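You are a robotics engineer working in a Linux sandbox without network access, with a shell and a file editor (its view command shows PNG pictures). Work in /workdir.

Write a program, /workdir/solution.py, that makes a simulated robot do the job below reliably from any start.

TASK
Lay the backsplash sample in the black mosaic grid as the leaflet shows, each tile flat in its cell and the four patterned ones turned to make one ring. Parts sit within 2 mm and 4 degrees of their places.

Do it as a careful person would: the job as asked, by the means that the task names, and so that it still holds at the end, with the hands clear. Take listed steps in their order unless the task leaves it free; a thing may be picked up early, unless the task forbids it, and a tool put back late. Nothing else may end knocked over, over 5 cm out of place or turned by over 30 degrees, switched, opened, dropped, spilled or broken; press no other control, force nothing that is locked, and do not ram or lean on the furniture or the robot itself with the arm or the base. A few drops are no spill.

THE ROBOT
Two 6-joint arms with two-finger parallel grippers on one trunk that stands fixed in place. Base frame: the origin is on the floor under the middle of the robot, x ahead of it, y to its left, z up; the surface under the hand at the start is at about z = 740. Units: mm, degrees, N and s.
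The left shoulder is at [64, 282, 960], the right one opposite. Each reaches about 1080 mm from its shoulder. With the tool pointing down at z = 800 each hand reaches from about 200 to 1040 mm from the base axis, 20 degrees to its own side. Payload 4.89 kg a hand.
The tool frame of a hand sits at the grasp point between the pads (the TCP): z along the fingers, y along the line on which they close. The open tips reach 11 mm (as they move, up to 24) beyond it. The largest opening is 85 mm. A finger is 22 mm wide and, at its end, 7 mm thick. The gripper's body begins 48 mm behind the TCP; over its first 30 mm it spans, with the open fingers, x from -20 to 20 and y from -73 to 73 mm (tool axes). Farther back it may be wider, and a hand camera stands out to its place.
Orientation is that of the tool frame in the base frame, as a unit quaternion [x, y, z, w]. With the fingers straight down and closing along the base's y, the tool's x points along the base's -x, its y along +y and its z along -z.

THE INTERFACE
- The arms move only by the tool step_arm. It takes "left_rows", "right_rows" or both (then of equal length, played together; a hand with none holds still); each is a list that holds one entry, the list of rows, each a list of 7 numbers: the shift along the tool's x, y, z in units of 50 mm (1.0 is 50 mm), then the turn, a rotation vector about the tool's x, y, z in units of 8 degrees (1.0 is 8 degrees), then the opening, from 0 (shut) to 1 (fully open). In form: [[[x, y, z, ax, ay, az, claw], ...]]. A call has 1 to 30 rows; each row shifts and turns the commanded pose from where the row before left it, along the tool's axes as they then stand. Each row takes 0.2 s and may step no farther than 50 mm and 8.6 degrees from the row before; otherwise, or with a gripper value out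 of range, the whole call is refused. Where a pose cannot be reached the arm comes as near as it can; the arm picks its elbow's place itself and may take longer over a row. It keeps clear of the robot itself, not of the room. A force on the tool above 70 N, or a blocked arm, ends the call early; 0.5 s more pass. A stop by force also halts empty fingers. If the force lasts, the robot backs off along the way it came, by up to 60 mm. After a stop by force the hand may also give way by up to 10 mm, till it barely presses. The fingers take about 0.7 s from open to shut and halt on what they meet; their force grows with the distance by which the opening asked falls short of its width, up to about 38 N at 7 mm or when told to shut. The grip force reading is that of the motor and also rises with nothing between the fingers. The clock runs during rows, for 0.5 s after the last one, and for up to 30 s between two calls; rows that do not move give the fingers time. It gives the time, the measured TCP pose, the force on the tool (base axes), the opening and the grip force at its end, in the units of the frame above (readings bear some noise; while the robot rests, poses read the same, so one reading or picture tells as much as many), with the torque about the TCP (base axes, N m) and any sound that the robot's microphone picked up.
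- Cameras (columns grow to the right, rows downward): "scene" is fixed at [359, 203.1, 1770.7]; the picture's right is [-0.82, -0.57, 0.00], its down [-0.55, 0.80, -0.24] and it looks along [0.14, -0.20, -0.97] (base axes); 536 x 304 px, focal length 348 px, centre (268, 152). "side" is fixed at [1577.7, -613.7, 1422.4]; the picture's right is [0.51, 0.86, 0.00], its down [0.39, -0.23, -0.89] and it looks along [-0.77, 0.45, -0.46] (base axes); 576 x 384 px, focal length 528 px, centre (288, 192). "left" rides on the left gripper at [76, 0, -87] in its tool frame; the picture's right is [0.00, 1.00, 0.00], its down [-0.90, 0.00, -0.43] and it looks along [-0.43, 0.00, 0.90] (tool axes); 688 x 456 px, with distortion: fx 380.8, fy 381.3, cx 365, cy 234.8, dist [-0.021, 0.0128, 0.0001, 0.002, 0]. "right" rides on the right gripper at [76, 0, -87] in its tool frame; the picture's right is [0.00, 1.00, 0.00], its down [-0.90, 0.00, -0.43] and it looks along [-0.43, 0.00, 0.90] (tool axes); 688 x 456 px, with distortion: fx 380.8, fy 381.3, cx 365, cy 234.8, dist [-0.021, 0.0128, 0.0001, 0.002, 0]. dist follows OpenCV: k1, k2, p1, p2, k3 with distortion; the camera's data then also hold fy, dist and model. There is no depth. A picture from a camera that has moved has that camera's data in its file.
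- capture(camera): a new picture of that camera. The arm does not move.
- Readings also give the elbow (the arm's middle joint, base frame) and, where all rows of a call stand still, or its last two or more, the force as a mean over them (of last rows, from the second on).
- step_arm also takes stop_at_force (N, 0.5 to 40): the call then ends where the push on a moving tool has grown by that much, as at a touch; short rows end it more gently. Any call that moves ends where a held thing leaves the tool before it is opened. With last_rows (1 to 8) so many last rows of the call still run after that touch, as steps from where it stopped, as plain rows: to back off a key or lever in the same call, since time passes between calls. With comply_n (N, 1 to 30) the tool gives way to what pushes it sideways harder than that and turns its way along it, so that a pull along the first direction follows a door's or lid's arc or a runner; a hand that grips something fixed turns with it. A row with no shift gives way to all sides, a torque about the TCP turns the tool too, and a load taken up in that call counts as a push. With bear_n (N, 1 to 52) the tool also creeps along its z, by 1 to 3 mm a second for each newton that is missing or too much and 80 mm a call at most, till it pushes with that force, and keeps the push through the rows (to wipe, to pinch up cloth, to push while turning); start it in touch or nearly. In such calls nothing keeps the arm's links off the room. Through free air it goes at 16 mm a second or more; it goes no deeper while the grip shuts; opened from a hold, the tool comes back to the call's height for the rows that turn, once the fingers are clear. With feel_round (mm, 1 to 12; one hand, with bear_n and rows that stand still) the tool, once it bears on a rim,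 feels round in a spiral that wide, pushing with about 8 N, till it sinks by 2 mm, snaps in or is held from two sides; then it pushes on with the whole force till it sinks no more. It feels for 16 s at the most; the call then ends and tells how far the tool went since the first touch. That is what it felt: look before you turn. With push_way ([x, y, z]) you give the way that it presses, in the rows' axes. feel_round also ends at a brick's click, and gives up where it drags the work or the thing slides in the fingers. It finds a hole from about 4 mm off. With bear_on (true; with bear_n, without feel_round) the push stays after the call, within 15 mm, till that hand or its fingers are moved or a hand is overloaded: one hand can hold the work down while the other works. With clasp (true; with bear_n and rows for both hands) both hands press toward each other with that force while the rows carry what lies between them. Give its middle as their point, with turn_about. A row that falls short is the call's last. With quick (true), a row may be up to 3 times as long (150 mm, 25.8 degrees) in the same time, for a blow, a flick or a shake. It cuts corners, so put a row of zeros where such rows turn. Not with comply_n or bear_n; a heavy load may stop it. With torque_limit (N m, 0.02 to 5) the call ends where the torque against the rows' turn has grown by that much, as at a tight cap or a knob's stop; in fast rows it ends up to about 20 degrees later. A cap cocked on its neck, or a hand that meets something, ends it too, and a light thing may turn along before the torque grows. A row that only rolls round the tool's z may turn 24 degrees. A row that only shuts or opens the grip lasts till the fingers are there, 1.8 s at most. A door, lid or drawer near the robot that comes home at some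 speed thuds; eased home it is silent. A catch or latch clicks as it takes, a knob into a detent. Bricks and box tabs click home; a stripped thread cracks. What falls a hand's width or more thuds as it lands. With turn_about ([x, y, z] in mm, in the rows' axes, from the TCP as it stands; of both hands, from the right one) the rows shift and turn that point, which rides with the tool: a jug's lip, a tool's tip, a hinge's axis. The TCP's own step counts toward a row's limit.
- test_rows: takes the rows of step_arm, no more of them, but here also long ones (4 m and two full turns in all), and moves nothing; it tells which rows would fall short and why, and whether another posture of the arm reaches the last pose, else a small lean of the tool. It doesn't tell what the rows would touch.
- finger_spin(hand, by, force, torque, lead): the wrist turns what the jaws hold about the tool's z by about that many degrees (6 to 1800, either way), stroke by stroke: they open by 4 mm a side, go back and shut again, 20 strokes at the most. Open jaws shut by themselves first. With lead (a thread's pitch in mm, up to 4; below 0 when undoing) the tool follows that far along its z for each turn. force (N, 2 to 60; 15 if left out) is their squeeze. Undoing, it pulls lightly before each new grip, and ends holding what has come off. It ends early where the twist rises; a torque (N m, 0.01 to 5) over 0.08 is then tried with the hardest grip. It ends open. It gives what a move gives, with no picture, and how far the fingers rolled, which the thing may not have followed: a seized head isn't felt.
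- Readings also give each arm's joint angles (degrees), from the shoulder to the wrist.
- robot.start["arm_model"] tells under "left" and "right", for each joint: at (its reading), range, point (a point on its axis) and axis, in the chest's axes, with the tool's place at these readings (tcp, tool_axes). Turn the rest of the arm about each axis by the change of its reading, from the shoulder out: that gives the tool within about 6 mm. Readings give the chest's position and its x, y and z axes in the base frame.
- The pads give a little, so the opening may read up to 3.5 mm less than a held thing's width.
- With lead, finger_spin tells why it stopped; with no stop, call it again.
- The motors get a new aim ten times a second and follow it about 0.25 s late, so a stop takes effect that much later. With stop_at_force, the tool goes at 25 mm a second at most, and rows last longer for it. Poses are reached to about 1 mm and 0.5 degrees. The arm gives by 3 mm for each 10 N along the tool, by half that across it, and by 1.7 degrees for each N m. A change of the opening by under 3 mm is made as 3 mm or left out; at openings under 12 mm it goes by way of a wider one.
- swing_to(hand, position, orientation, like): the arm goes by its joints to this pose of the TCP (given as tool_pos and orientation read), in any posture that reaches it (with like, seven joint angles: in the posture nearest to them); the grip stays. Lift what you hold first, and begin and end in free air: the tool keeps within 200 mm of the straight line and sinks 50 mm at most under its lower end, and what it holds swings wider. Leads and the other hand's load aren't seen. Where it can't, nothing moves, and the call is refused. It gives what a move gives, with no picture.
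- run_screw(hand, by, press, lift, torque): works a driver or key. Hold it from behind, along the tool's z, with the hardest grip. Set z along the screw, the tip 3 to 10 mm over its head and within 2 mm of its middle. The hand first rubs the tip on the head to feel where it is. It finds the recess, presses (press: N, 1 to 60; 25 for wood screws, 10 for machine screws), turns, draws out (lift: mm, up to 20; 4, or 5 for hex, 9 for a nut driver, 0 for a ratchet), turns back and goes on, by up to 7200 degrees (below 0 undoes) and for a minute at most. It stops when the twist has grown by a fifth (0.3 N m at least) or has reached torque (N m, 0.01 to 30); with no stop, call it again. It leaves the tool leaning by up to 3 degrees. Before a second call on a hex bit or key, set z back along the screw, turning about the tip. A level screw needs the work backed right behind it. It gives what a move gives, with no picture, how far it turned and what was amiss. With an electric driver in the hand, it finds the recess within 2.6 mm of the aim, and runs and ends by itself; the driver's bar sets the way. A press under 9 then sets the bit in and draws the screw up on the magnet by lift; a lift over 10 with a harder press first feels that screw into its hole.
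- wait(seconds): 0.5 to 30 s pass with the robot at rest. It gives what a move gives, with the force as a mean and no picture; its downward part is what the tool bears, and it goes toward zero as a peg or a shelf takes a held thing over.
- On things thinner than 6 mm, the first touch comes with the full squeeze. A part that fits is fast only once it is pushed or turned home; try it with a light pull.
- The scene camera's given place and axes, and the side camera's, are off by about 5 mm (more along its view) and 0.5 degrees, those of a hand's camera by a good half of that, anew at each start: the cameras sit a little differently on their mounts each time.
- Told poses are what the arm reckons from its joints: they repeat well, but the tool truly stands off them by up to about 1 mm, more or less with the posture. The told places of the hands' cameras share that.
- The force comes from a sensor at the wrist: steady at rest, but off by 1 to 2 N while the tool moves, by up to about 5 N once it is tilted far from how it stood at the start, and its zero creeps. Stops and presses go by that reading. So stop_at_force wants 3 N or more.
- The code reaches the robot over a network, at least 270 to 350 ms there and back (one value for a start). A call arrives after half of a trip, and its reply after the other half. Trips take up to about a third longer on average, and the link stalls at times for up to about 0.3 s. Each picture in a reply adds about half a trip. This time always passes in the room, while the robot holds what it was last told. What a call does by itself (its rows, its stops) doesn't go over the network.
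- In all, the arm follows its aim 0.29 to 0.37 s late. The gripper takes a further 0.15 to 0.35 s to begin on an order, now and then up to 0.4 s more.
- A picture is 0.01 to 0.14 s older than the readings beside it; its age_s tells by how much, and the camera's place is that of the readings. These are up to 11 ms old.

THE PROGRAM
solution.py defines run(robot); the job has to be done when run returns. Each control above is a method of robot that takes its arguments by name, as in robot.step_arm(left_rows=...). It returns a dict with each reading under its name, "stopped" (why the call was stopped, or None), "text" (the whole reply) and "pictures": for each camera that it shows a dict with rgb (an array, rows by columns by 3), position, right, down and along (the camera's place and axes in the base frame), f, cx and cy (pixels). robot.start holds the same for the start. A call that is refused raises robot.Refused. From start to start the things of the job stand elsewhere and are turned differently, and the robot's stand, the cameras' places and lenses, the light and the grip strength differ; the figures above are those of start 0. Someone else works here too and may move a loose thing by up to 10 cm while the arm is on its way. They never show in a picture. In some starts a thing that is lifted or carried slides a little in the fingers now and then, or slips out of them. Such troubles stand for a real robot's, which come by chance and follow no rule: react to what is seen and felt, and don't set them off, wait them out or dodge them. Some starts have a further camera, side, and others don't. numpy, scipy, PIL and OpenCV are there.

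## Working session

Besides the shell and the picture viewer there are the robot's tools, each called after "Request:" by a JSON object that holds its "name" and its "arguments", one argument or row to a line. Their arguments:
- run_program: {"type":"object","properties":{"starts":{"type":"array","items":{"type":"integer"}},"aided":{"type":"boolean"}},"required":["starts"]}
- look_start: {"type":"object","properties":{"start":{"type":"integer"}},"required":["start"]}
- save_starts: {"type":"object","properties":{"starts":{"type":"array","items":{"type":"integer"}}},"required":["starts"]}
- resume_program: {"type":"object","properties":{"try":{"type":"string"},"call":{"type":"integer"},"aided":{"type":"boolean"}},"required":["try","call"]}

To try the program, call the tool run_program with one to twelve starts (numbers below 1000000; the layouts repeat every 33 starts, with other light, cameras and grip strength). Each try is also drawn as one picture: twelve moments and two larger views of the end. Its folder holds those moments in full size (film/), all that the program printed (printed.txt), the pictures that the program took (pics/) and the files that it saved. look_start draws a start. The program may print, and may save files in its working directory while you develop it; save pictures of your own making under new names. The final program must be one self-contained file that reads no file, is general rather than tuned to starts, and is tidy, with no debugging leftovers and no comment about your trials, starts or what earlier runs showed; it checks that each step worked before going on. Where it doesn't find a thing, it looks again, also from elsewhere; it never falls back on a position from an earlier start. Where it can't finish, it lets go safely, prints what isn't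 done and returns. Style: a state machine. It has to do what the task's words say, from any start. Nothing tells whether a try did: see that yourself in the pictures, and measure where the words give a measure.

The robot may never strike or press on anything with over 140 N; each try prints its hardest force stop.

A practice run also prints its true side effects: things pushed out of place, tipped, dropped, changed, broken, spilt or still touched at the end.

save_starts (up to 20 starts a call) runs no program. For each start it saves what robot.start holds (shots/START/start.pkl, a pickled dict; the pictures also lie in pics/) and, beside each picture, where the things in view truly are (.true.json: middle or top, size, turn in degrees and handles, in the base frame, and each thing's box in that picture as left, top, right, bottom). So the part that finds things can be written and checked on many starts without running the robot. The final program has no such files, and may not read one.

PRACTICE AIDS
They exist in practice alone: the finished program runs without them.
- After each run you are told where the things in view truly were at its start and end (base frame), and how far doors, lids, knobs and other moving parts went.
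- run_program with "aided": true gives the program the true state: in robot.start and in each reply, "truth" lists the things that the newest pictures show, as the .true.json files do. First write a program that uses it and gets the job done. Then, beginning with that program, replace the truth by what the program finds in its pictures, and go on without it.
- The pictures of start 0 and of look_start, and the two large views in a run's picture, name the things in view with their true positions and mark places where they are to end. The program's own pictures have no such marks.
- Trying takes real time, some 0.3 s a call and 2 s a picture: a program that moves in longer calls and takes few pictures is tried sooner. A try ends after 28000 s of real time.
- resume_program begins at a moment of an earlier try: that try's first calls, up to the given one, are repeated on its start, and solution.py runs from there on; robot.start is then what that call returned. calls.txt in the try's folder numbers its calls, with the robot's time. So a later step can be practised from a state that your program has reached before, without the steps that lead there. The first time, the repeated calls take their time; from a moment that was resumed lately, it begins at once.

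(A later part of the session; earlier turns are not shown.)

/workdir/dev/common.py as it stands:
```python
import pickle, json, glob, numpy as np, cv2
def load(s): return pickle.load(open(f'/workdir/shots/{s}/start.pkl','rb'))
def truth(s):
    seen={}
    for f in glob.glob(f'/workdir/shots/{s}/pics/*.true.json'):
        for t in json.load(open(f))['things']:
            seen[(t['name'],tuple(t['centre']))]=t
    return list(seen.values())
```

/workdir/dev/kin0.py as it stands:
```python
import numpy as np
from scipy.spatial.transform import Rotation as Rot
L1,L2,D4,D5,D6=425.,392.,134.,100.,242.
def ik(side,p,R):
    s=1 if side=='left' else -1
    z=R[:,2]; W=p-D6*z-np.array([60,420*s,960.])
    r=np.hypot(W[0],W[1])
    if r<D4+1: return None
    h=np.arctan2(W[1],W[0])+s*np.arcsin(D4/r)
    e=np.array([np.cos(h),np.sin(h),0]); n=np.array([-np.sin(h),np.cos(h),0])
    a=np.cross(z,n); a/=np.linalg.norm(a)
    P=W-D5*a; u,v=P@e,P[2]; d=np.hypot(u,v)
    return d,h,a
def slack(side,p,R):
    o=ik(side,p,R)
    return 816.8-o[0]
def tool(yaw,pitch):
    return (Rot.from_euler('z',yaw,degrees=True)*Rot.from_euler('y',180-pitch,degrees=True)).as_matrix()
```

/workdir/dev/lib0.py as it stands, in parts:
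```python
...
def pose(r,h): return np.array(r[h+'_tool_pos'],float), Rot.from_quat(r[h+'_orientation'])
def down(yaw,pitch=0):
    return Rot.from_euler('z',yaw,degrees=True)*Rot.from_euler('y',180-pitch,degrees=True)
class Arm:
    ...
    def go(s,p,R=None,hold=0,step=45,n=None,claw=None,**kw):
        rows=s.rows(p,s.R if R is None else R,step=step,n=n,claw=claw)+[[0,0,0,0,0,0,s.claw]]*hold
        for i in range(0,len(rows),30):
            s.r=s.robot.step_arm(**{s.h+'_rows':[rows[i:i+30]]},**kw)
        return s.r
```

Request:
{"name": "run_program", "arguments": {
  "starts": [1],
  "aided": true
}}

```text
start 1: the program ran to its end; ended at 147 s after 76 calls; force stops 0; side effects: none; picture: runs/005_start1/film.png
truly, at the start (base frame, mm): mosaic grid middle [827.0, -29.0, 750.0], turned -86.0 degrees; patterned tile middle [672.0, 156.0, 745.0], turned 78.0 degrees; long white tile middle [631.0, -44.0, 745.0], turned 77.0 degrees; green tile middle [788.0, 303.0, 745.0], turned -117.0 degrees; blue liner tile middle [662.0, 311.0, 748.0], turned -20.0 degrees; patterned tile middle [748.0, -212.0, 745.0], turned -94.0 degrees; long white tile middle [848.0, -204.0, 745.0], turned 0.0 degrees; green tile middle [671.0, -199.0, 745.0], turned -95.0 degrees; blue liner tile middle [719.0, -374.0, 748.0], turned -14.0 degrees; patterned tile middle [763.0, 181.0, 745.0], turned 4.0 degrees; long white tile middle [921.0, 246.0, 745.0], turned 12.0 degrees; green tile middle [673.0, 237.0, 745.0], turned -102.0 degrees; blue liner tile middle [899.0, 151.0, 748.0], turned 154.0 degrees; patterned tile middle [857.0, -313.0, 745.0], turned 57.0 degrees; long white tile middle [957.0, -231.0, 745.0], turned -83.0 degrees; green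 tile middle [741.0, -309.0, 745.0], turned -75.0 degrees
truly, at the end (base frame, mm): mosaic grid middle [852.0, -47.0, 750.0], turned -85.0 degrees; patterned tile middle [672.0, 156.0, 745.0], turned 78.0 degrees; long white tile middle [631.0, -44.0, 745.0], turned 77.0 degrees; green tile middle [788.0, 303.0, 745.0], turned -117.0 degrees; blue liner tile middle [662.0, 311.0, 748.0], turned -20.0 degrees; patterned tile middle [748.0, -212.0, 745.0], turned -94.0 degrees; long white tile middle [848.0, -204.0, 745.0], turned 0.0 degrees; green tile middle [671.0, -199.0, 745.0], turned -95.0 degrees; blue liner tile middle [719.0, -374.0, 748.0], turned -14.0 degrees; patterned tile middle [763.0, 181.0, 745.0], turned 4.0 degrees; long white tile middle [921.0, 246.0, 745.0], turned 12.0 degrees; green tile middle [673.0, 237.0, 745.0], turned -102.0 degrees; blue liner tile middle [899.0, 151.0, 748.0], turned 154.0 degrees; patterned tile middle [857.0, -313.0, 745.0], turned 57.0 degrees; long white tile middle [957.0, -231.0, 745.0], turned -83.0 degrees; green tile middle [741.0, -309.0, 745.0], turned -75.0 degrees
's line, as far along as the tool got
table1.00 wait  t=106.5 [600.6, 89.5, 750.7] q=[-0.002, 1.0, 0.0, -0.002] F=[-0.6, 0.2, 1.4] w=84.8 g=0.6 stop=None [-0.51, 0.22, 1.32]
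floor above t=110.6 [799.1, -5.1, 800.1] q=[-0.032, 0.999, -0.001, -0.003] F=[-1.0, 0.0, 0.3] w=0.0 g=32.3 stop=None
floor touch t=113.6 [799.6, -5.6, 783.6] q=[-0.037, 0.999, -0.003, 0.001] F=[-1.0, 0.6, 1.0] w=0.0 g=31.9 stop=stopped in row 11 (left hand): the force on the tool changed by as much as was asked; the commanded pose now lies on the row's line, as far along as the tool got
floor wait  t=114.9 [799.6, -5.6, 783.6] q=[-0.037, 0.999, -0.003, 0.002] F=[-0.8, 0.4, 0.4] w=0.0 g=31.6 stop=None [-0.67, 0.53, 0.48]
drag t=117.5 [796.8, -5.4, 785.4] q=[-0.037, 0.999, -0.003, 0.002] F=[-0.1, 0.6, 0.4] w=0.0 g=31.8 stop=None [-0.29, 0.64, 0.2]
drag t=119.0 [794.6, -5.6, 785.4] q=[-0.037, 0.999, -0.003, 0.001] F=[-0.7, 0.3, -0.3] w=0.0 g=32.2 stop=None [-0.66, 0.36, -0.42]
drag t=120.5 [792.1, -5.7, 785.2] q=[-0.037, 0.999, -0.003, 0.002] F=[-1.0, 0.5, 0.0] w=0.0 g=31.7 stop=None [-0.66, 0.52, 0.42]
drag t=122.0 [789.5, -5.8, 785.1] q=[-0.037, 0.999, -0.003, 0.001] F=[0.4, 0.4, 0.8] w=0.0 g=31.8 stop=None [0.08, 0.2, 0.6]
drag t=123.5 [786.9, -4.8, 785.2] q=[-0.037, 0.999, -0.003, 0.002] F=[-0.5, 0.3, 0.3] w=0.0 g=31.3 stop=None [-0.68, 0.31, 0.33]
drag t=125.0 [784.7, -5.0, 785.4] q=[-0.037, 0.999, -0.003, 0.001] F=[-0.1, 0.0, 0.4] w=0.0 g=31.9 stop=None [-0.17, 0.1, 0.34]
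drag t=126.5 [782.7, -5.1, 785.2] q=[-0.037, 0.999, -0.003, 0.001] F=[-1.0, 0.3, 0.4] w=0.0 g=31.0 stop=None [-0.88, 0.28, 0.29]
drag t=128.0 [779.2, -5.0, 785.7] q=[-0.037, 0.999, -0.003, 0.002] F=[-0.7, -0.1, 0.2] w=0.0 g=31.5 stop=None [-0.8, 0.06, 0.06]
drag t=129.4 [777.2, -5.2, 785.6] q=[-0.037, 0.999, -0.003, 0.001] F=[-0.2, 0.5, 0.1] w=0.0 g=31.1 stop=None [-0.3, 0.37, 0.2]
drag t=130.9 [774.2, -5.4, 785.4] q=[-0.037, 0.999, -0.003, 0.002] F=[-0.3, 0.6, 0.6] w=0.0 g=31.5 stop=None [-0.37, 0.35, 0.37]
drag t=132.4 [772.1, -5.5, 785.7] q=[-0.037, 0.999, -0.003, 0.002] F=[-0.4, 0.3, 0.1] w=0.0 g=31.5 stop=None [-0.43, 0.31, 0.02]
drag t=133.9 [769.3, -5.5, 785.4] q=[-0.037, 0.999, -0.003, 0.001] F=[-0.5, 0.3, -0.3] w=0.0 g=31.9 stop=None [-0.6, 0.26, -0.15]
drag t=135.4 [767.1, -5.6, 785.3] q=[-0.037, 0.999, -0.003, 0.002] F=[-0.2, 0.2, 0.0] w=0.0 g=31.8 stop=None [-0.36, 0.24, 0.42]
drag t=136.9 [763.7, -5.3, 785.7] q=[-0.036, 0.999, -0.002, 0.002] F=[-0.4, 0.2, 0.1] w=0.0 g=31.2 stop=None [-0.29, 0.34, 0.2]
```

```bash
cd /workdir; grep -E "touch|wait|above|name" runs/005_start1/printed.txt | sed 's/stop=stopped.*/STOP/' | cut -c1-170 | grep -v "touch t"; ls runs/005_start1/pics;  python3 -c "
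import cv2,numpy as np,glob
ims=[cv2.imread(f) for f in sorted(glob.glob('runs/005_start1/pics/*_left.png'))[1:]]
cv2.imwrite('dev/b.png',np.hstack(ims[:2]))
"
```

```text
{'name': 'mosaic grid', 'centre': [827.0, -29.0, 750.0], 'size': [236.0, 276.0, 20.0], 'yaw': -86.0, 'tilt': 0, 'foot_top_z': [740.0, 760.0]}
floor above t=7.2 [799.3, -4.6, 800.9] q=[-0.035, 0.999, -0.001, 0.0] F=[-0.4, 0.1, 0.1] w=0.0 g=35.6 stop=None
floor wait  t=11.6 [799.5, -4.4, 783.6] q=[-0.035, 0.999, -0.001, 0.0] F=[-0.1, -0.1, 0.7] w=0.0 g=35.3 stop=None [-0.15, -0.05, 0.53]
rib above t=14.7 [827.4, -29.1, 800.4] q=[-0.035, 0.999, -0.001, 0.0] F=[0.3, 0.0, -0.3] w=0.0 g=35.9 stop=None
rib wait  t=19.5 [827.3, -29.3, 779.0] q=[-0.035, 0.999, -0.001, 0.0] F=[-0.4, 0.3, 0.6] w=0.0 g=34.9 stop=None [-0.11, 0.2, 0.6]
frame above t=23.2 [818.9, 83.6, 799.6] q=[-0.035, 0.999, -0.002, 0.0] F=[0.1, -0.1, -0.1] w=0.0 g=35.4 stop=None
frame wait  t=29.6 [819.2, 83.8, 763.8] q=[-0.035, 0.999, -0.002, 0.0] F=[-0.2, 0.0, 0.7] w=0.0 g=35.4 stop=None [-0.33, 0.09, 0.71]
tile above t=33.2 [762.6, 180.6, 800.2] q=[-0.035, 0.999, -0.001, -0.002] F=[-0.5, 0.7, 0.1] w=0.0 g=35.4 stop=None
tile wait  t=38.4 [762.6, 180.5, 773.4] q=[-0.035, 0.999, -0.001, -0.002] F=[-1.1, 0.4, 1.4] w=0.0 g=34.5 stop=None [-1.11, 0.59, 1.3]
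liner above t=42.1 [661.9, 311.0, 799.8] q=[-0.035, 0.999, -0.002, 0.0] F=[-0.2, -0.3, 0.5] w=0.0 g=35.4 stop=None
liner wait  t=46.7 [662.1, 311.0, 779.7] q=[-0.035, 0.999, -0.002, 0.0] F=[-0.2, -0.4, 0.9] w=0.0 g=35.3 stop=None [0.01, -0.5, 1.12]
table0.00 above t=50.9 [600.2, 89.8, 784.2] q=[-0.002, 1.0, 0.001, 0.0] F=[0.1, 0.5, 0.5] w=0.0 g=35.3 stop=None
table0.00 wait  t=55.6 [600.5, 89.8, 763.6] q=[-0.002, 1.0, 0.001, 0.0] F=[-0.9, 0.3, 0.8] w=0.0 g=35.3 stop=None [-0.99, 0.04, 0.85]
table0.20 above t=58.7 [600.4, 90.1, 785.3] q=[0.003, 1.0, 0.001, 0.0] F=[-0.2, 0.3, 0.4] w=16.7 g=0.1 stop=None
table0.20 wait  t=63.6 [600.5, 89.9, 763.8] q=[0.003, 1.0, 0.001, 0.0] F=[0.0, -0.4, 0.8] w=16.7 g=0.1 stop=None [-0.43, -0.32, 0.8]
table0.40 above t=66.8 [600.1, 90.1, 785.6] q=[-0.002, 1.0, 0.001, 0.003] F=[-0.2, -0.3, 0.4] w=34.0 g=0.1 stop=None
table0.40 wait  t=71.7 [600.0, 90.1, 762.9] q=[-0.002, 1.0, 0.001, 0.003] F=[-0.3, 0.0, 0.5] w=34.0 g=0.2 stop=None [-0.36, 0.01, 0.49]
table0.56 above t=74.8 [600.2, 90.0, 785.9] q=[0.003, 1.0, -0.004, 0.002] F=[-0.1, -0.1, 0.3] w=48.1 g=0.0 stop=None
table0.56 wait  t=79.9 [600.2, 90.0, 761.2] q=[-0.002, 1.0, 0.002, -0.001] F=[-0.6, 0.2, 1.4] w=48.1 g=0.1 stop=None [-0.72, 0.4, 1.3]
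table0.70 above t=83.1 [599.6, 89.4, 784.9] q=[-0.002, 1.0, 0.002, -0.001] F=[-0.2, 0.0, 0.0] w=59.9 g=0.0 stop=None
table0.70 wait  t=88.3 [600.4, 89.8, 758.7] q=[0.003, 1.0, -0.003, 0.001] F=[-1.0, 0.4, 1.2] w=59.9 g=0.1 stop=None [-0.68, 0.67, 1.13]
table0.85 above t=91.4 [599.7, 89.6, 785.6] q=[-0.002, 1.0, 0.0, 0.003] F=[-1.1, 0.2, 0.8] w=72.7 g=0.2 stop=None
table0.85 wait  t=97.2 [600.2, 89.8, 755.3] q=[-0.002, 1.0, 0.002, -0.002] F=[-0.6, 0.0, 1.0] w=72.7 g=0.1 stop=None [-0.45, 0.23, 0.93]
table1.00 above t=100.4 [600.7, 89.6, 786.0] q=[0.003, 1.0, -0.001, 0.002] F=[-0.9, 0.0, 0.3] w=84.8 g=0.0 stop=None
table1.00 wait  t=106.5 [600.6, 89.5, 750.7] q=[-0.002, 1.0, 0.0, -0.002] F=[-0.6, 0.2, 1.4] w=84.8 g=0.6 stop=None [-0.51, 0.22, 1.32]
floor above t=110.6 [799.1, -5.1, 800.1] q=[-0.032, 0.999, -0.001, -0.003] F=[-1.0, 0.0, 0.3] w=0.0 g=32.3 stop=None
floor wait  t=114.9 [799.6, -5.6, 783.6] q=[-0.037, 0.999, -0.003, 0.002] F=[-0.8, 0.4, 0.4] w=0.0 g=31.6 stop=None [-0.67, 0.53, 0.48]
000_left.json
000_left.png
000_right.json
000_right.png
000_scene.json
000_scene.png
000_side.json
000_side.png
092_left.json
092_left.png
096_left.json
096_left.png
```

View /workdir/runs/005_start1/film.png

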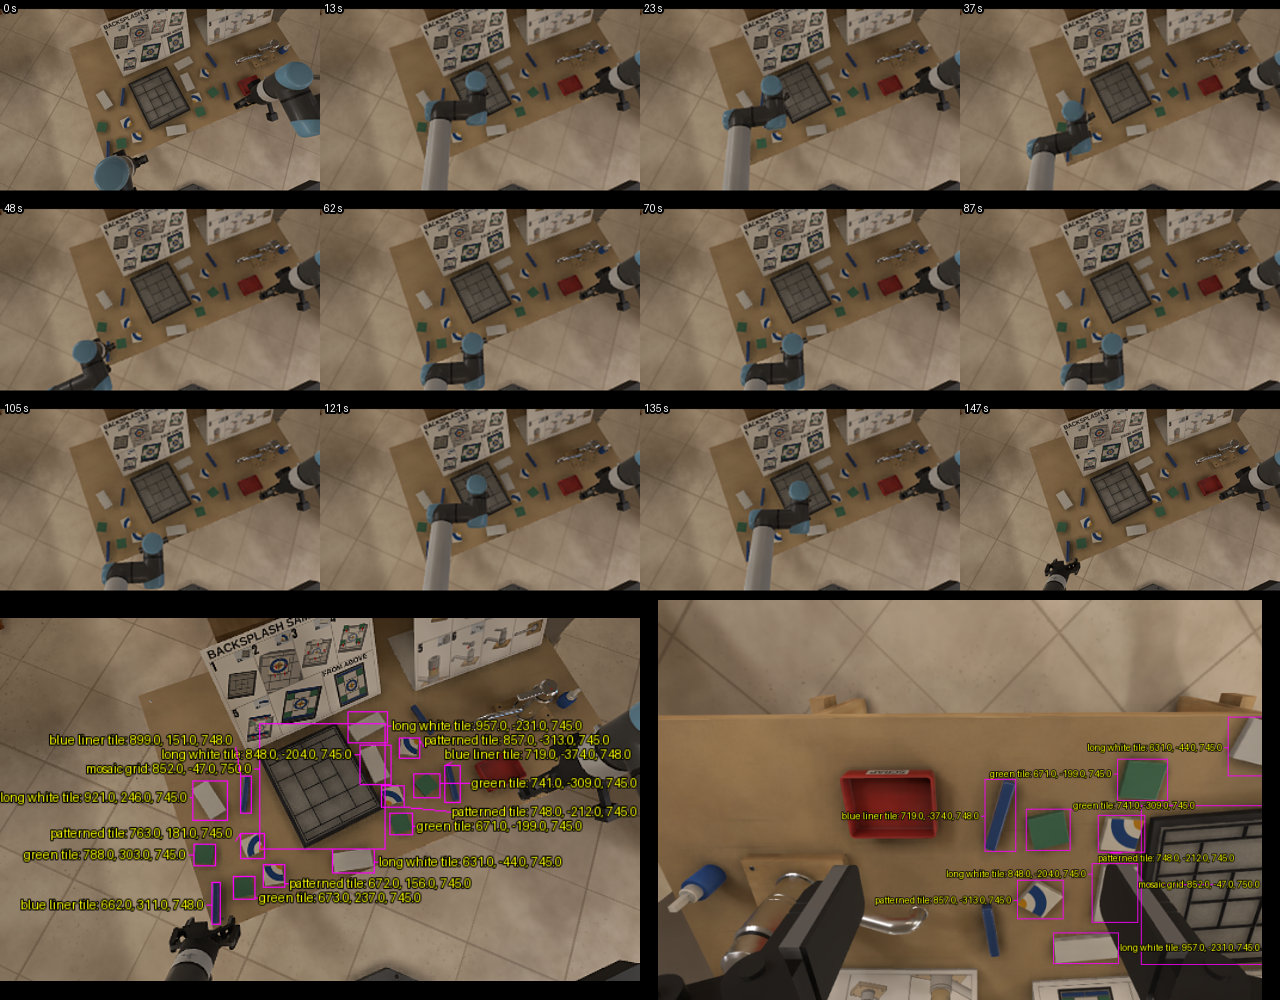

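View /workdir/dev/b.png

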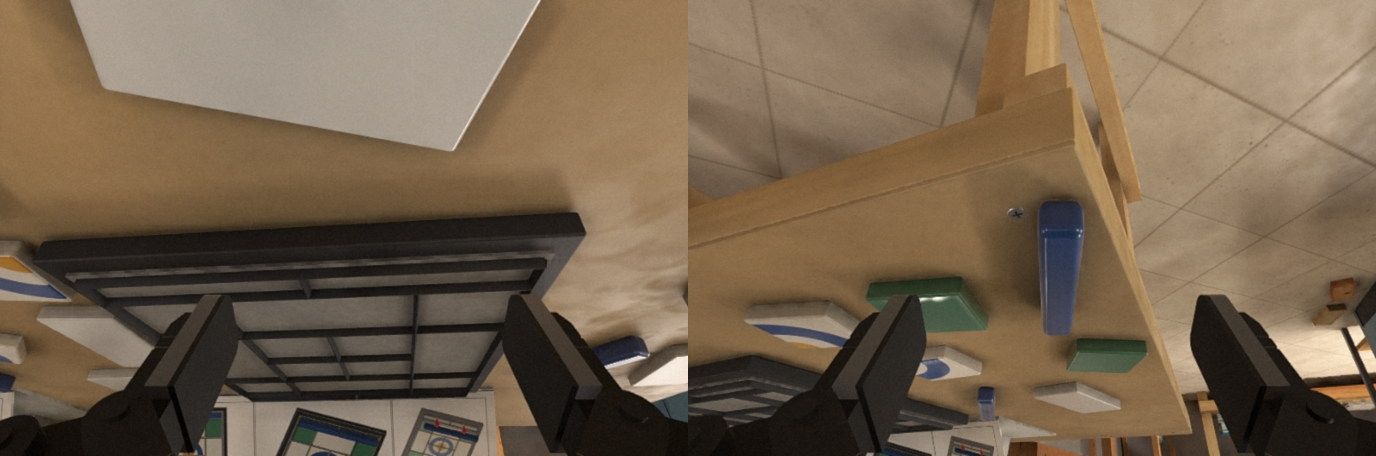

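```bash
cd /workdir/dev
cat > cam0.py <<'E'
import numpy as np, cv2, json
def proj(p,P):
    R=np.array([p['right'],p['down'],p['along']],float); X=(np.asarray(P,float)-p['position'])@R.T
    x,y=X[...,0]/X[...,2],X[...,1]/X[...,2]
    if 'dist' in p:
        k1,k2,p1,p2,k3=p['dist']; r=x*x+y*y; f=1+k1*r+k2*r*r+k3*r**3
        x,y=x*f+2*p1*x*y+p2*(r+2*x*x),y*f+p1*(r+2*y*y)+2*p2*x*y
    return np.stack([p['f']*x+p['cx'],p.get('fy',p['f'])*y+p['cy']],-1)
def ray(p,uv):
    K=np.array([[p['f'],0,p['cx']],[0,p.get('fy',p['f']),p['cy']],[0,0,1.]])
    n=cv2.undistortPoints(np.array(uv,float).reshape(-1,1,2),K,np.array(p.get('dist',[0]*5),float))[:,0]
    R=np.array([p['right'],p['down'],p['along']],float)
    return np.c_[n,np.ones(len(n))]@R
def onz(p,uv,z):
    d=ray(p,uv); o=np.array(p['position']); return o+d*((z-o[2])/d[:,2])[:,None]
def tri(*obs):
    A=np.zeros((3,3));b=np.zeros(3)
    for p,uv in obs:
        d=ray(p,[uv])[0]; d/=np.linalg.norm(d); M=np.eye(3)-np.outer(d,d); A+=M; b+=M@p['position']
    return np.linalg.solve(A,b)
def pic(f):
    p=json.load(open(f+'.json')); p['rgb']=cv2.imread(f+'.png')[...,::-1].copy(); return p
E
python3 -c "
from common import *
from cam0 import *
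out=[]
for s in range(33):
    st=load(s); g=[t for t in truth(s) if t['name']=='mosaic grid'][0]
    y=g['yaw']; y=(y+135)%180-135
    a=np.radians(y); u,v=np.meshgrid(np.arange(-400,800,3.75),np.arange(480,-300,-3.75))
    P=np.stack([g['centre'][0]+u*np.cos(a)-v*np.sin(a),g['centre'][1]+u*np.sin(a)+v*np.cos(a),u*0+740],-1)
    p=st['pictures']['scene']; m=proj(p,P).astype(np.float32)
    i=cv2.remap(p['rgb'],m[...,0],m[...,1],cv2.INTER_LINEAR); i=np.clip(i*1.3,0,255).astype(np.uint8); cv2.putText(i,f'{s} {y:.0f}',(5,200),0,0.6,(255,255,0),2); out.append(i)
out+= [out[0]*0]*2
cv2.imwrite('a.png',np.vstack([np.hstack(out[k*5:k*5+5]) for k in range(7)])[...,::-1])
a=pic('../runs/004_start1/pics/003_left'); b=pic('../runs/004_start1/pics/006_left')
f=lambda x,y:(687-x/2,455-y/2)
print(onz(b,[f(434,628),f(1224,584)],740))
print(tri((a,(451,234)),(b,f(434,628))),tri((a,(133,248)),(b,f(1224,584))))
sd=load(1)['pictures']['side']; sc=load(1)['pictures']['scene']
print(tri((sd,(410,64)),(b,f(399,10))),tri((sd,(556,75)),(b,f(1234,6))))
"
```

```text
[[1006.2703395   108.959081    740.        ]
 [1035.86899283 -314.45571074  740.        ]]
[1009.54557473  111.11367928  737.45178782] [1034.83311575 -313.38362543  740.82916003]
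[1159.92575643  120.24285323 1003.94089659] [1167.97267648 -283.25342023 1034.15349204]
```

View /workdir/dev/a.png

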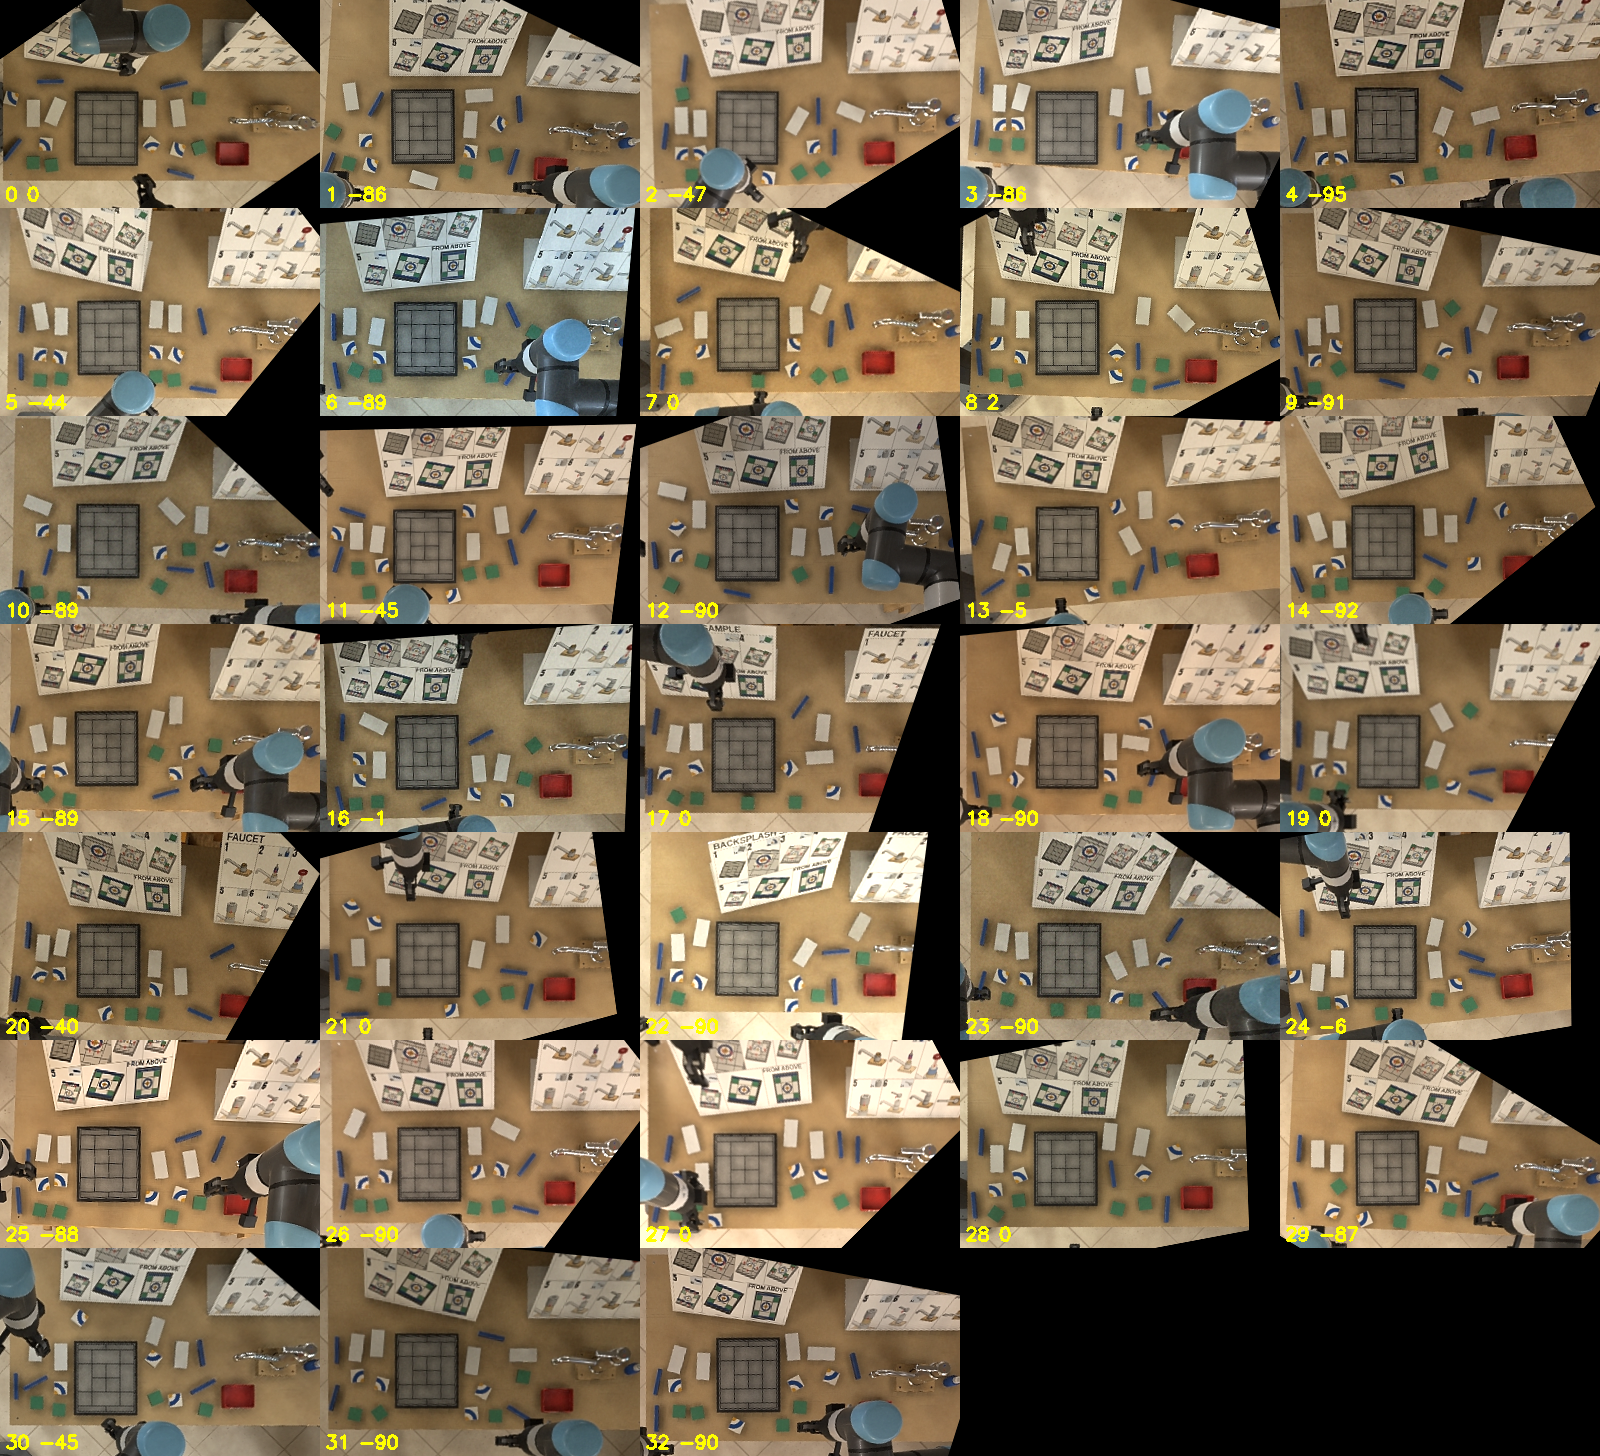

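```bash
cd /workdir; cat dev/lib0.py > solution.py; cat >> solution.py <<'E'
def brief(r,h):
    p,R=pose(r,h); M=R.as_matrix()
    return f"t={r['t']} {r[h+'_tool_pos']} yaw={np.degrees(np.arctan2(-M[1,0],-M[0,0])):.2f} lean={np.degrees(M[:2,2]).round(2)} F={r[h+'_ft_force']} w={r[h+'_gripper_width']} g={r[h+'_grasp_force']} stop={(r['stopped'] or '')[:40]}"
def run(robot):
    L=Arm(robot,'left'); A=Arm(robot,'right'); h='right'; log=[]
    def snap(tag,cam=h):
        r=robot.capture(camera=cam); log.append((tag,r['pictures'][cam],r.get('truth'),A.r['right_tool_pos'],A.r['right_orientation'])); return r
    def grid(r): return [t for t in r['truth'] if t['name']=='mosaic grid'][0]
    L.go([L.p[0],L.p[1],1150]); L.go([350,600,1150])
    A.go([500,-250,1100]); 
    r=snap('scene','scene'); g=grid(r); c=np.array(g['centre'][:2])
    for yaw,z,d in ((0,950,60),(90,950,60),(-90,950,60),(150,950,60),(0,850,10),(90,850,10),(45,820,0),(-90,850,10)):
        a=np.radians(yaw); 
        A.go([*(c-d*np.array([np.cos(a),np.sin(a)])),z],down(yaw),hold=3); print(brief(A.r,h)); r=snap(f'grid {yaw} {z}')
    g=grid(r); print(g); c=np.array(g['centre'][:2]); a=np.radians(g['yaw']); G=lambda x,y:c+[x*np.cos(a)-y*np.sin(a),x*np.sin(a)+y*np.cos(a)]
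    A.go([*c,820],down(0),hold=3); print(A.p,brief(A.r,h))
    for k in range(3): print('still',brief(robot.wait(seconds=0.5),h))
    for d in ([0.3,0,0],)*5+([-0.3,0,0],)*5+([0,0.3,0],)*5+([0,0,-0.5],)*5:
        A.go(A.p+d,hold=2); print(A.p.round(1),brief(A.r,h))
    for k in range(6):
        A.go(A.p,down(0.2*(k+1)),hold=2); print(A.p.round(1),0.2*(k+1),brief(A.r,h))
    T=robot.start['truth']
    def near(n): return min([t for t in T if t['name'].startswith(n)],key=lambda t:np.hypot(t['centre'][0]-560,t['centre'][1]+250))
    for n,cell,cy,w,top in (('pat',(-26,-26),0,48,750),('long',(0,-78),0,48,750),('green',(78,-78),0,48,750),('blue',(52,-114),0,16,756)):
        t=near(n); print(t); yaw=(t['yaw']+90)%180-90; tip=21.2 if w==48 else 23.8
        A.go([*A.p[:2],830]); A.go([*t['centre'][:2],830],down(yaw),claw=(w+22)/85,hold=3); snap('hover '+n)
        A.go([*t['centre'][:2],top-3.5+tip],step=15,hold=3); print('at',brief(A.r,h)); snap('at '+n)
        A.go(A.p,claw=(w-8)/85,hold=6); print('grip',brief(A.r,h)); snap('grip '+n)
        A.go([*A.p[:2],815],step=15); print('lift',brief(A.r,h))
        A.go([*G(*cell),815],down(g['yaw']+cy),step=30,hold=2); snap('over '+n)
        A.go([*G(*cell),763+(top-740)-3.5+tip],step=10,hold=3); print('near',brief(A.r,h)); snap('near '+n)
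        A.go(A.p-[0,0,10],step=1,stop_at_force=3); print('touch',brief(A.r,h)); A.p,A.R=pose(A.r,h)
        A.r=robot.wait(seconds=0.5); print('wait',brief(A.r,h)); snap('touch '+n)
        A.go(A.p,claw=(w+5)/85,hold=5); print('open',brief(A.r,h)); snap('open '+n)
        A.go(A.p+[0,0,40],step=15,claw=(w+5)/85,hold=2); snap('up '+n)
    pickle.dump(log,open('log.pkl','wb'))
E
sed -i 's/^    A.go(\[500,-250,1100\]); $/    A.go([500,-250,1100])/' solution.py
```

```text
(no output)
```

Request:
{"name": "run_program", "arguments": {
  "starts": [30],
  "aided": true
}}

```text
start 30: the program ran to its end; ended at 206 s after 126 calls; force stops 0; side effects: none; picture: runs/006_start30/film.png
truly, at the start (base frame, mm): mosaic grid middle [698.0, -36.0, 750.0], turned -45.0 degrees; patterned tile middle [554.0, 57.0, 745.0], turned -46.0 degrees; long white tile middle [636.0, 139.0, 745.0], turned 45.0 degrees; green tile middle [492.0, 4.0, 745.0], turned -49.0 degrees; blue liner tile middle [441.0, 178.0, 748.0], turned -134.0 degrees; patterned tile middle [877.0, -110.0, 745.0], turned -173.0 degrees; long white tile middle [955.0, -41.0, 745.0], turned 28.0 degrees; green tile middle [778.0, -221.0, 745.0], turned -23.0 degrees; blue liner tile middle [933.0, -315.0, 748.0], turned -17.0 degrees; patterned tile middle [790.0, 192.0, 745.0], turned 96.0 degrees; long white tile middle [594.0, 228.0, 745.0], turned 41.0 degrees; green tile middle [452.0, 81.0, 745.0], turned -46.0 degrees; blue liner tile middle [500.0, 136.0, 748.0], turned 163.0 degrees; patterned tile middle [825.0, -278.0, 745.0], turned -129.0 degrees; long white tile middle [962.0, -173.0, 745.0], turned 40.0 degrees; green tile middle [881.0, -384.0, 745.0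], turned -58.0 degrees
truly, at the end (base frame, mm): mosaic grid middle [698.0, -36.0, 750.0], turned -45.0 degrees; patterned tile middle [554.0, 57.0, 745.0], turned -46.0 degrees; long white tile middle [632.0, 143.0, 745.0], turned 46.0 degrees; green tile middle [492.0, 4.0, 745.0], turned -49.0 degrees; blue liner tile middle [441.0, 178.0, 748.0], turned -134.0 degrees; patterned tile middle [877.0, -110.0, 745.0], turned -173.0 degrees; long white tile middle [955.0, -41.0, 745.0], turned 28.0 degrees; green tile middle [778.0, -221.0, 745.0], turned -26.0 degrees; blue liner tile middle [933.0, -316.0, 748.0], turned -17.0 degrees; patterned tile middle [790.0, 192.0, 745.0], turned 96.0 degrees; long white tile middle [594.0, 228.0, 745.0], turned 41.0 degrees; green tile middle [452.0, 81.0, 745.0], turned -46.0 degrees; blue liner tile middle [500.0, 136.0, 748.0], turned 163.0 degrees; patterned tile middle [825.0, -278.0, 745.0], turned -129.0 degrees; long white tile middle [962.0, -173.0, 745.0], turned 40.0 degrees; green tile middle [881.0, -384.0, 745.0], turned -58.0 degrees
lean=[0.02 0.26] F=[-0.8, -3.1, 4.7] w=45.2 g=18.0 stop=
lift t=131.3 [635.3, 139.2, 790.1] yaw=45.28 lean=[0.06 0.15] F=[-0.6, -1.5, -0.3] w=38.8 g=0.1 stop=stopped in row 2 (right hand): the held 
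near t=138.3 [643.6, -91.0, 777.4] yaw=-44.67 lean=[-0.09 -0.21] F=[-5.2, -4.0, 28.8] w=41.6 g=3.9 stop=
touch t=140.3 [643.7, -90.8, 778.2] yaw=-44.67 lean=[-0.19 -0.17] F=[-0.4, -2.1, 9.3] w=35.6 g=0.3 stop=stopped in row 3 (right hand): the force
wait t=141.6 [643.5, -91.4, 777.6] yaw=-44.77 lean=[-0.02  0.26] F=[-0.8, -1.7, 6.8] w=40.8 g=0.0 stop=
open t=146.0 [643.3, -91.5, 777.8] yaw=-44.92 lean=[-0.06  0.15] F=[-0.7, -1.5, 3.0] w=54.8 g=0.0 stop=
{'name': 'green tile', 'centre': [778.0, -221.0, 745.0], 'size': [48.0, 48.0, 10.0], 'yaw': -23.0, 'tilt': 0, 'foot_top_z': [740.0, 750.0]}
at t=155.8 [776.9, -221.0, 764.1] yaw=-22.85 lean=[0.27 0.18] F=[0.6, -1.4, 0.4] w=70.8 g=0.2 stop=
grip t=159.1 [777.0, -221.0, 764.2] yaw=-22.85 lean=[0.27 0.18] F=[0.2, -1.7, 0.8] w=48.0 g=19.1 stop=
lift t=161.6 [777.1, -221.8, 811.2] yaw=-22.85 lean=[0.27 0.18] F=[-0.5, -1.5, 0.3] w=39.6 g=0.2 stop=stopped in row 4 (right hand): the held 
near t=166.4 [697.2, -147.3, 787.1] yaw=-45.03 lean=[0.39 0.34] F=[0.1, -1.3, 0.4] w=39.6 g=0.1 stop=
touch t=169.3 [697.1, -147.2, 782.5] yaw=-45.03 lean=[0.34 0.23] F=[-0.5, -0.9, 0.8] w=39.6 g=0.2 stop=stopped in row 8 (right hand): the force
wait t=170.7 [697.1, -147.2, 782.5] yaw=-45.03 lean=[0.39 0.34] F=[-0.5, -0.7, 0.4] w=39.6 g=0.2 stop=
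open t=173.8 [697.1, -147.2, 782.5] yaw=-45.03 lean=[0.39 0.34] F=[-0.2, -1.0, 0.1] w=52.8 g=0.1 stop=
{'name': 'blue liner tile', 'centre': [933.0, -315.0, 748.0], 'size': [100.0, 16.0, 16.0], 'yaw': -17.0, 'tilt': 0, 'foot_top_z': [740.0, 756.0]}
at t=183.8 [933.3, -314.6, 776.3] yaw=-17.14 lean=[0.03 0.23] F=[-0.3, -1.1, 0.8] w=37.6 g=0.0 stop=
grip t=186.7 [933.7, -314.1, 780.9] yaw=-17.02 lean=[0.36 0.06] F=[-0.8, -1.3, 1.7] w=8.0 g=0.4 stop=stopped in row 2 (right hand): the held 
lift t=188.8 [933.8, -314.0, 818.7] yaw=-17.02 lean=[0.36 0.06] F=[-0.1, -1.5, 0.1] w=8.0 g=0.1 stop=
near t=194.8 [654.7, -152.1, 801.6] yaw=-45.18 lean=[ 0.17 -0.19] F=[0.3, -2.1, 0.2] w=8.0 g=0.1 stop=
touch t=198.3 [654.8, -152.1, 791.6] yaw=-45.18 lean=[ 0.17 -0.19] F=[0.5, -0.9, 0.6] w=8.0 g=0.0 stop=
wait t=199.7 [654.7, -152.1, 791.6] yaw=-45.18 lean=[ 0.17 -0.19] F=[0.8, -1.0, 0.7] w=8.0 g=0.1 stop=
open t=202.8 [654.7, -152.1, 791.6] yaw=-45.18 lean=[ 0.17 -0.19] F=[0.6, -1.2, 0.4] w=20.8 g=0.1 stop=
```

```bash
cd /workdir; sed 's/F=\[/F[/; s/ stop=$//' runs/006_start30/printed.txt | cut -c1-175 | head -62; ls runs/006_start30/; python3 -c "
import cv2,numpy as np,pickle
log=pickle.load(open('runs/006_start30/log.pkl','rb')); d={l[0]:l[1]['rgb'] for l in log}
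ims=[d[k][60:400,150:600] for k in ('at pat','grip pat','over pat','at long','grip long','touch pat','at green','grip green','grip blue')]
cv2.imwrite('dev/b.png',np.vstack([np.hstack(ims[i:i+3]) for i in (0,3,6)])[...,::-1])
"
```

```text
t=9.6 [637.8, -36.0, 949.8] yaw=-0.00 lean=[0. 0.] F[-0.4, -1.7, 0.1] w=85.2 g=0.1
t=14.1 [697.9, -95.9, 950.3] yaw=90.16 lean=[-0.    0.16] F[-0.8, -1.7, 0.3] w=85.2 g=0.0
t=20.9 [698.1, 24.8, 950.2] yaw=-90.16 lean=[-0.16 -0.16] F[-0.1, -1.6, -0.3] w=85.2 g=0.1
t=24.2 [726.6, -25.1, 950.3] yaw=-154.71 lean=[-0.14  0.09] F[-0.3, -1.0, 0.3] w=85.2 g=0.0
t=25.9 [726.7, -26.0, 950.1] yaw=-154.59 lean=[-0.14  0.09] F[-0.5, -1.5, 0.3] w=85.2 g=0.1
t=30.4 [713.2, -21.5, 949.9] yaw=-64.93 lean=[-0.25  0.03] F[0.0, -1.8, 0.2] w=85.2 g=0.0
t=33.7 [716.7, -30.6, 919.9] yaw=-109.63 lean=[-0.2   0.28] F[-0.2, -1.9, 0.6] w=85.2 g=0.1
t=36.6 [719.0, -34.7, 930.3] yaw=-155.04 lean=[-0.32  0.4 ] F[0.7, -1.6, 0.1] w=85.2 g=0.0
{'name': 'mosaic grid', 'centre': [698.0, -36.0, 750.0], 'size': [236.0, 276.0, 20.0], 'yaw': -45.0, 'tilt': 0, 'foot_top_z': [740.0, 760.0]}
[698. -36. 820.] t=41.1 [710.0, -38.9, 900.4] yaw=-65.25 lean=[-0.1   0.47] F[0.1, -1.2, 1.1] w=85.2 g=0.0
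still t=42.5 [710.0, -38.9, 900.4] yaw=-65.25 lean=[-0.1   0.47] F[0.0, -1.0, 0.9] w=85.2 g=0.0
still t=43.8 [710.0, -38.9, 900.4] yaw=-65.25 lean=[-0.1   0.47] F[0.4, -1.0, 0.9] w=85.2 g=0.0
still t=45.2 [710.0, -38.9, 900.4] yaw=-65.25 lean=[-0.1   0.47] F[0.0, -1.1, 1.0] w=85.2 g=0.1
[698.3 -36.  820. ] t=46.7 [710.0, -38.9, 900.4] yaw=-65.25 lean=[-0.1   0.47] F[0.3, -0.9, 1.1] w=85.2 g=0.0
[698.6 -36.  820. ] t=48.3 [710.4, -39.7, 900.4] yaw=-65.25 lean=[-0.1   0.47] F[-0.2, -1.3, 0.8] w=85.2 g=0.1
[698.9 -36.  820. ] t=49.9 [710.4, -39.7, 900.3] yaw=-65.25 lean=[-0.1   0.47] F[-0.3, -1.4, 1.0] w=85.2 g=0.1
[699.2 -36.  820. ] t=51.4 [710.4, -39.7, 900.3] yaw=-65.25 lean=[-0.1   0.47] F[-0.3, -1.6, 0.6] w=85.2 g=0.0
[699.5 -36.  820. ] t=53.0 [710.4, -39.7, 900.3] yaw=-65.25 lean=[-0.1   0.47] F[-0.3, -1.3, 1.0] w=85.2 g=0.1
[699.2 -36.  820. ] t=54.6 [710.4, -39.7, 900.3] yaw=-65.25 lean=[-0.1   0.47] F[-0.4, -1.3, 0.8] w=85.2 g=0.1
[698.9 -36.  820. ] t=56.1 [710.4, -39.7, 900.3] yaw=-65.25 lean=[-0.1   0.47] F[-0.1, -1.5, 1.0] w=85.2 g=0.1
[698.6 -36.  820. ] t=57.7 [710.4, -39.7, 900.3] yaw=-65.25 lean=[-0.1   0.47] F[-0.5, -1.7, 0.5] w=85.2 g=0.0
[698.3 -36.  820. ] t=59.3 [710.3, -38.6, 900.1] yaw=-65.25 lean=[-0.1   0.47] F[0.1, -1.4, 1.0] w=85.2 g=0.1
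[698. -36. 820.] t=60.9 [710.3, -38.7, 900.1] yaw=-65.25 lean=[-0.1   0.47] F[-0.3, -1.6, 0.9] w=85.2 g=0.1
[698.  -35.7 820. ] t=62.4 [710.3, -38.7, 900.1] yaw=-65.25 lean=[-0.1   0.47] F[-0.1, -1.6, 0.4] w=85.2 g=0.1
[698.  -35.4 820. ] t=64.0 [710.3, -38.7, 900.1] yaw=-65.25 lean=[-0.1   0.47] F[-0.3, -1.6, 0.9] w=85.2 g=0.1
[698.  -35.1 820. ] t=65.5 [711.0, -38.7, 900.2] yaw=-65.25 lean=[-0.1   0.47] F[0.1, -2.0, 1.0] w=85.2 g=0.1
[698.  -34.8 820. ] t=67.1 [711.0, -38.6, 900.3] yaw=-65.25 lean=[-0.1   0.47] F[0.2, -1.7, 1.2] w=85.2 g=0.1
[698.  -34.5 820. ] t=68.7 [711.0, -38.6, 900.3] yaw=-65.25 lean=[-0.1   0.47] F[0.0, -1.9, 1.3] w=85.2 g=0.0
[698.  -34.5 819.5] t=70.2 [711.0, -38.6, 900.3] yaw=-65.25 lean=[-0.1   0.47] F[-0.1, -1.7, 1.0] w=85.2 g=0.1
[698.  -34.5 819. ] t=71.8 [711.0, -38.7, 899.2] yaw=-65.25 lean=[-0.1   0.47] F[0.1, -1.8, 0.6] w=85.2 g=0.0
[698.  -34.5 818.5] t=73.4 [711.0, -38.7, 899.2] yaw=-65.25 lean=[-0.1   0.47] F[0.1, -1.6, 1.1] w=85.2 g=0.0
[698.  -34.5 818. ] t=74.9 [711.3, -38.5, 898.2] yaw=-65.25 lean=[-0.1   0.47] F[0.3, -1.2, 0.6] w=85.2 g=0.1
[698.  -34.5 817.5] t=76.5 [711.3, -38.5, 898.2] yaw=-65.25 lean=[-0.1   0.47] F[0.4, -1.2, 0.8] w=85.2 g=0.0
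[698.  -34.5 817.5] 0.2 t=78.0 [711.3, -38.5, 898.2] yaw=-65.25 lean=[-0.1   0.47] F[0.1, -1.0, 0.7] w=85.2 g=0.2
[698.  -34.5 817.5] 0.4 t=79.6 [711.3, -38.5, 898.2] yaw=-64.68 lean=[-0.11  0.47] F[0.6, -1.0, 0.7] w=85.2 g=0.0
[698.  -34.5 817.5] 0.6000000000000001 t=81.2 [711.3, -38.5, 898.2] yaw=-64.68 lean=[-0.11  0.47] F[0.3, -1.0, 0.3] w=85.2 g=0.1
[698.  -34.5 817.5] 0.8 t=82.7 [711.3, -38.5, 898.3] yaw=-64.68 lean=[-0.11  0.47] F[0.4, -1.2, 0.6] w=85.2 g=0.1
[698.  -34.5 817.5] 1.0 t=84.3 [711.2, -38.5, 898.3] yaw=-64.17 lean=[-0.11  0.47] F[0.3, -1.3, 0.5] w=85.2 g=0.1
[698.  -34.5 817.5] 1.2000000000000002 t=85.9 [711.2, -38.5, 898.3] yaw=-64.17 lean=[-0.11  0.47] F[0.3, -1.1, 0.3] w=85.2 g=0.1
{'name': 'patterned tile', 'centre': [825.0, -278.0, 745.0], 'size': [48.0, 48.0, 10.0], 'yaw': -129.0, 'tilt': 0, 'foot_top_z': [740.0, 750.0]}
at t=93.1 [542.9, -254.9, 846.9] yaw=-14.48 lean=[0.03 0.23] F[0.3, -1.8, 0.4] w=70.4 g=0.1
grip t=96.4 [542.9, -254.9, 847.0] yaw=-14.48 lean=[0.03 0.23] F[0.4, -1.9, 0.1] w=40.4 g=0.0
lift t=98.7 [542.4, -254.9, 893.9] yaw=-14.48 lean=[0.03 0.23] F[0.2, -0.6, 0.4] w=40.4 g=0.0
near t=105.2 [695.0, -5.2, 871.4] yaw=-110.52 lean=[-0.26  0.38] F[0.1, -1.1, 0.4] w=40.4 g=0.1
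touch t=108.7 [695.3, -5.1, 860.6] yaw=-110.52 lean=[-0.26  0.38] F[0.1, -1.2, -0.3] w=40.4 g=0.1
wait t=110.0 [695.3, -5.1, 860.7] yaw=-110.52 lean=[-0.26  0.38] F[0.2, -1.0, -0.2] w=40.4 g=0.0
open t=113.2 [695.3, -5.1, 860.7] yaw=-110.52 lean=[-0.26  0.38] F[0.2, -1.0, -0.2] w=53.2 g=0.0
{'name': 'long white tile', 'centre': [636.0, 139.0, 745.0], 'size': [100.0, 48.0, 10.0], 'yaw': 45.0, 'tilt': 0, 'foot_top_z': [740.0, 750.0]}
at t=126.2 [635.0, 139.1, 768.2] yaw=45.28 lean=[0.21 0.09] F[0.0, -1.5, 1.1] w=70.4 g=0.1
grip t=129.6 [635.5, 139.3, 771.2] yaw=45.28 lean=[0.02 0.26] F[-0.8, -3.1, 4.7] w=45.2 g=18.0
lift t=131.3 [635.3, 139.2, 790.1] yaw=45.28 lean=[0.06 0.15] F[-0.6, -1.5, -0.3] w=38.8 g=0.1 stop=stopped in row 2 (right hand): the held 
near t=138.3 [643.6, -91.0, 777.4] yaw=-44.67 lean=[-0.09 -0.21] F[-5.2, -4.0, 28.8] w=41.6 g=3.9
touch t=140.3 [643.7, -90.8, 778.2] yaw=-44.67 lean=[-0.19 -0.17] F[-0.4, -2.1, 9.3] w=35.6 g=0.3 stop=stopped in row 3 (right hand): the force
wait t=141.6 [643.5, -91.4, 777.6] yaw=-44.77 lean=[-0.02  0.26] F[-0.8, -1.7, 6.8] w=40.8 g=0.0
open t=146.0 [643.3, -91.5, 777.8] yaw=-44.92 lean=[-0.06  0.15] F[-0.7, -1.5, 3.0] w=54.8 g=0.0
{'name': 'green tile', 'centre': [778.0, -221.0, 745.0], 'size': [48.0, 48.0, 10.0], 'yaw': -23.0, 'tilt': 0, 'foot_top_z': [740.0, 750.0]}
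at t=155.8 [776.9, -221.0, 764.1] yaw=-22.85 lean=[0.27 0.18] F[0.6, -1.4, 0.4] w=70.8 g=0.2
grip t=159.1 [777.0, -221.0, 764.2] yaw=-22.85 lean=[0.27 0.18] F[0.2, -1.7, 0.8] w=48.0 g=19.1
lift t=161.6 [777.1, -221.8, 811.2] yaw=-22.85 lean=[0.27 0.18] F[-0.5, -1.5, 0.3] w=39.6 g=0.2 stop=stopped in row 4 (right hand): the held 
near t=166.4 [697.2, -147.3, 787.1] yaw=-45.03 lean=[0.39 0.34] F[0.1, -1.3, 0.4] w=39.6 g=0.1
touch t=169.3 [697.1, -147.2, 782.5] yaw=-45.03 lean=[0.34 0.23] F[-0.5, -0.9, 0.8] w=39.6 g=0.2 stop=stopped in row 8 (right hand): the force
wait t=170.7 [697.1, -147.2, 782.5] yaw=-45.03 lean=[0.39 0.34] F[-0.5, -0.7, 0.4] w=39.6 g=0.2
calls.txt
film
film.png
log.pkl
pics
printed.txt
solution.py
```

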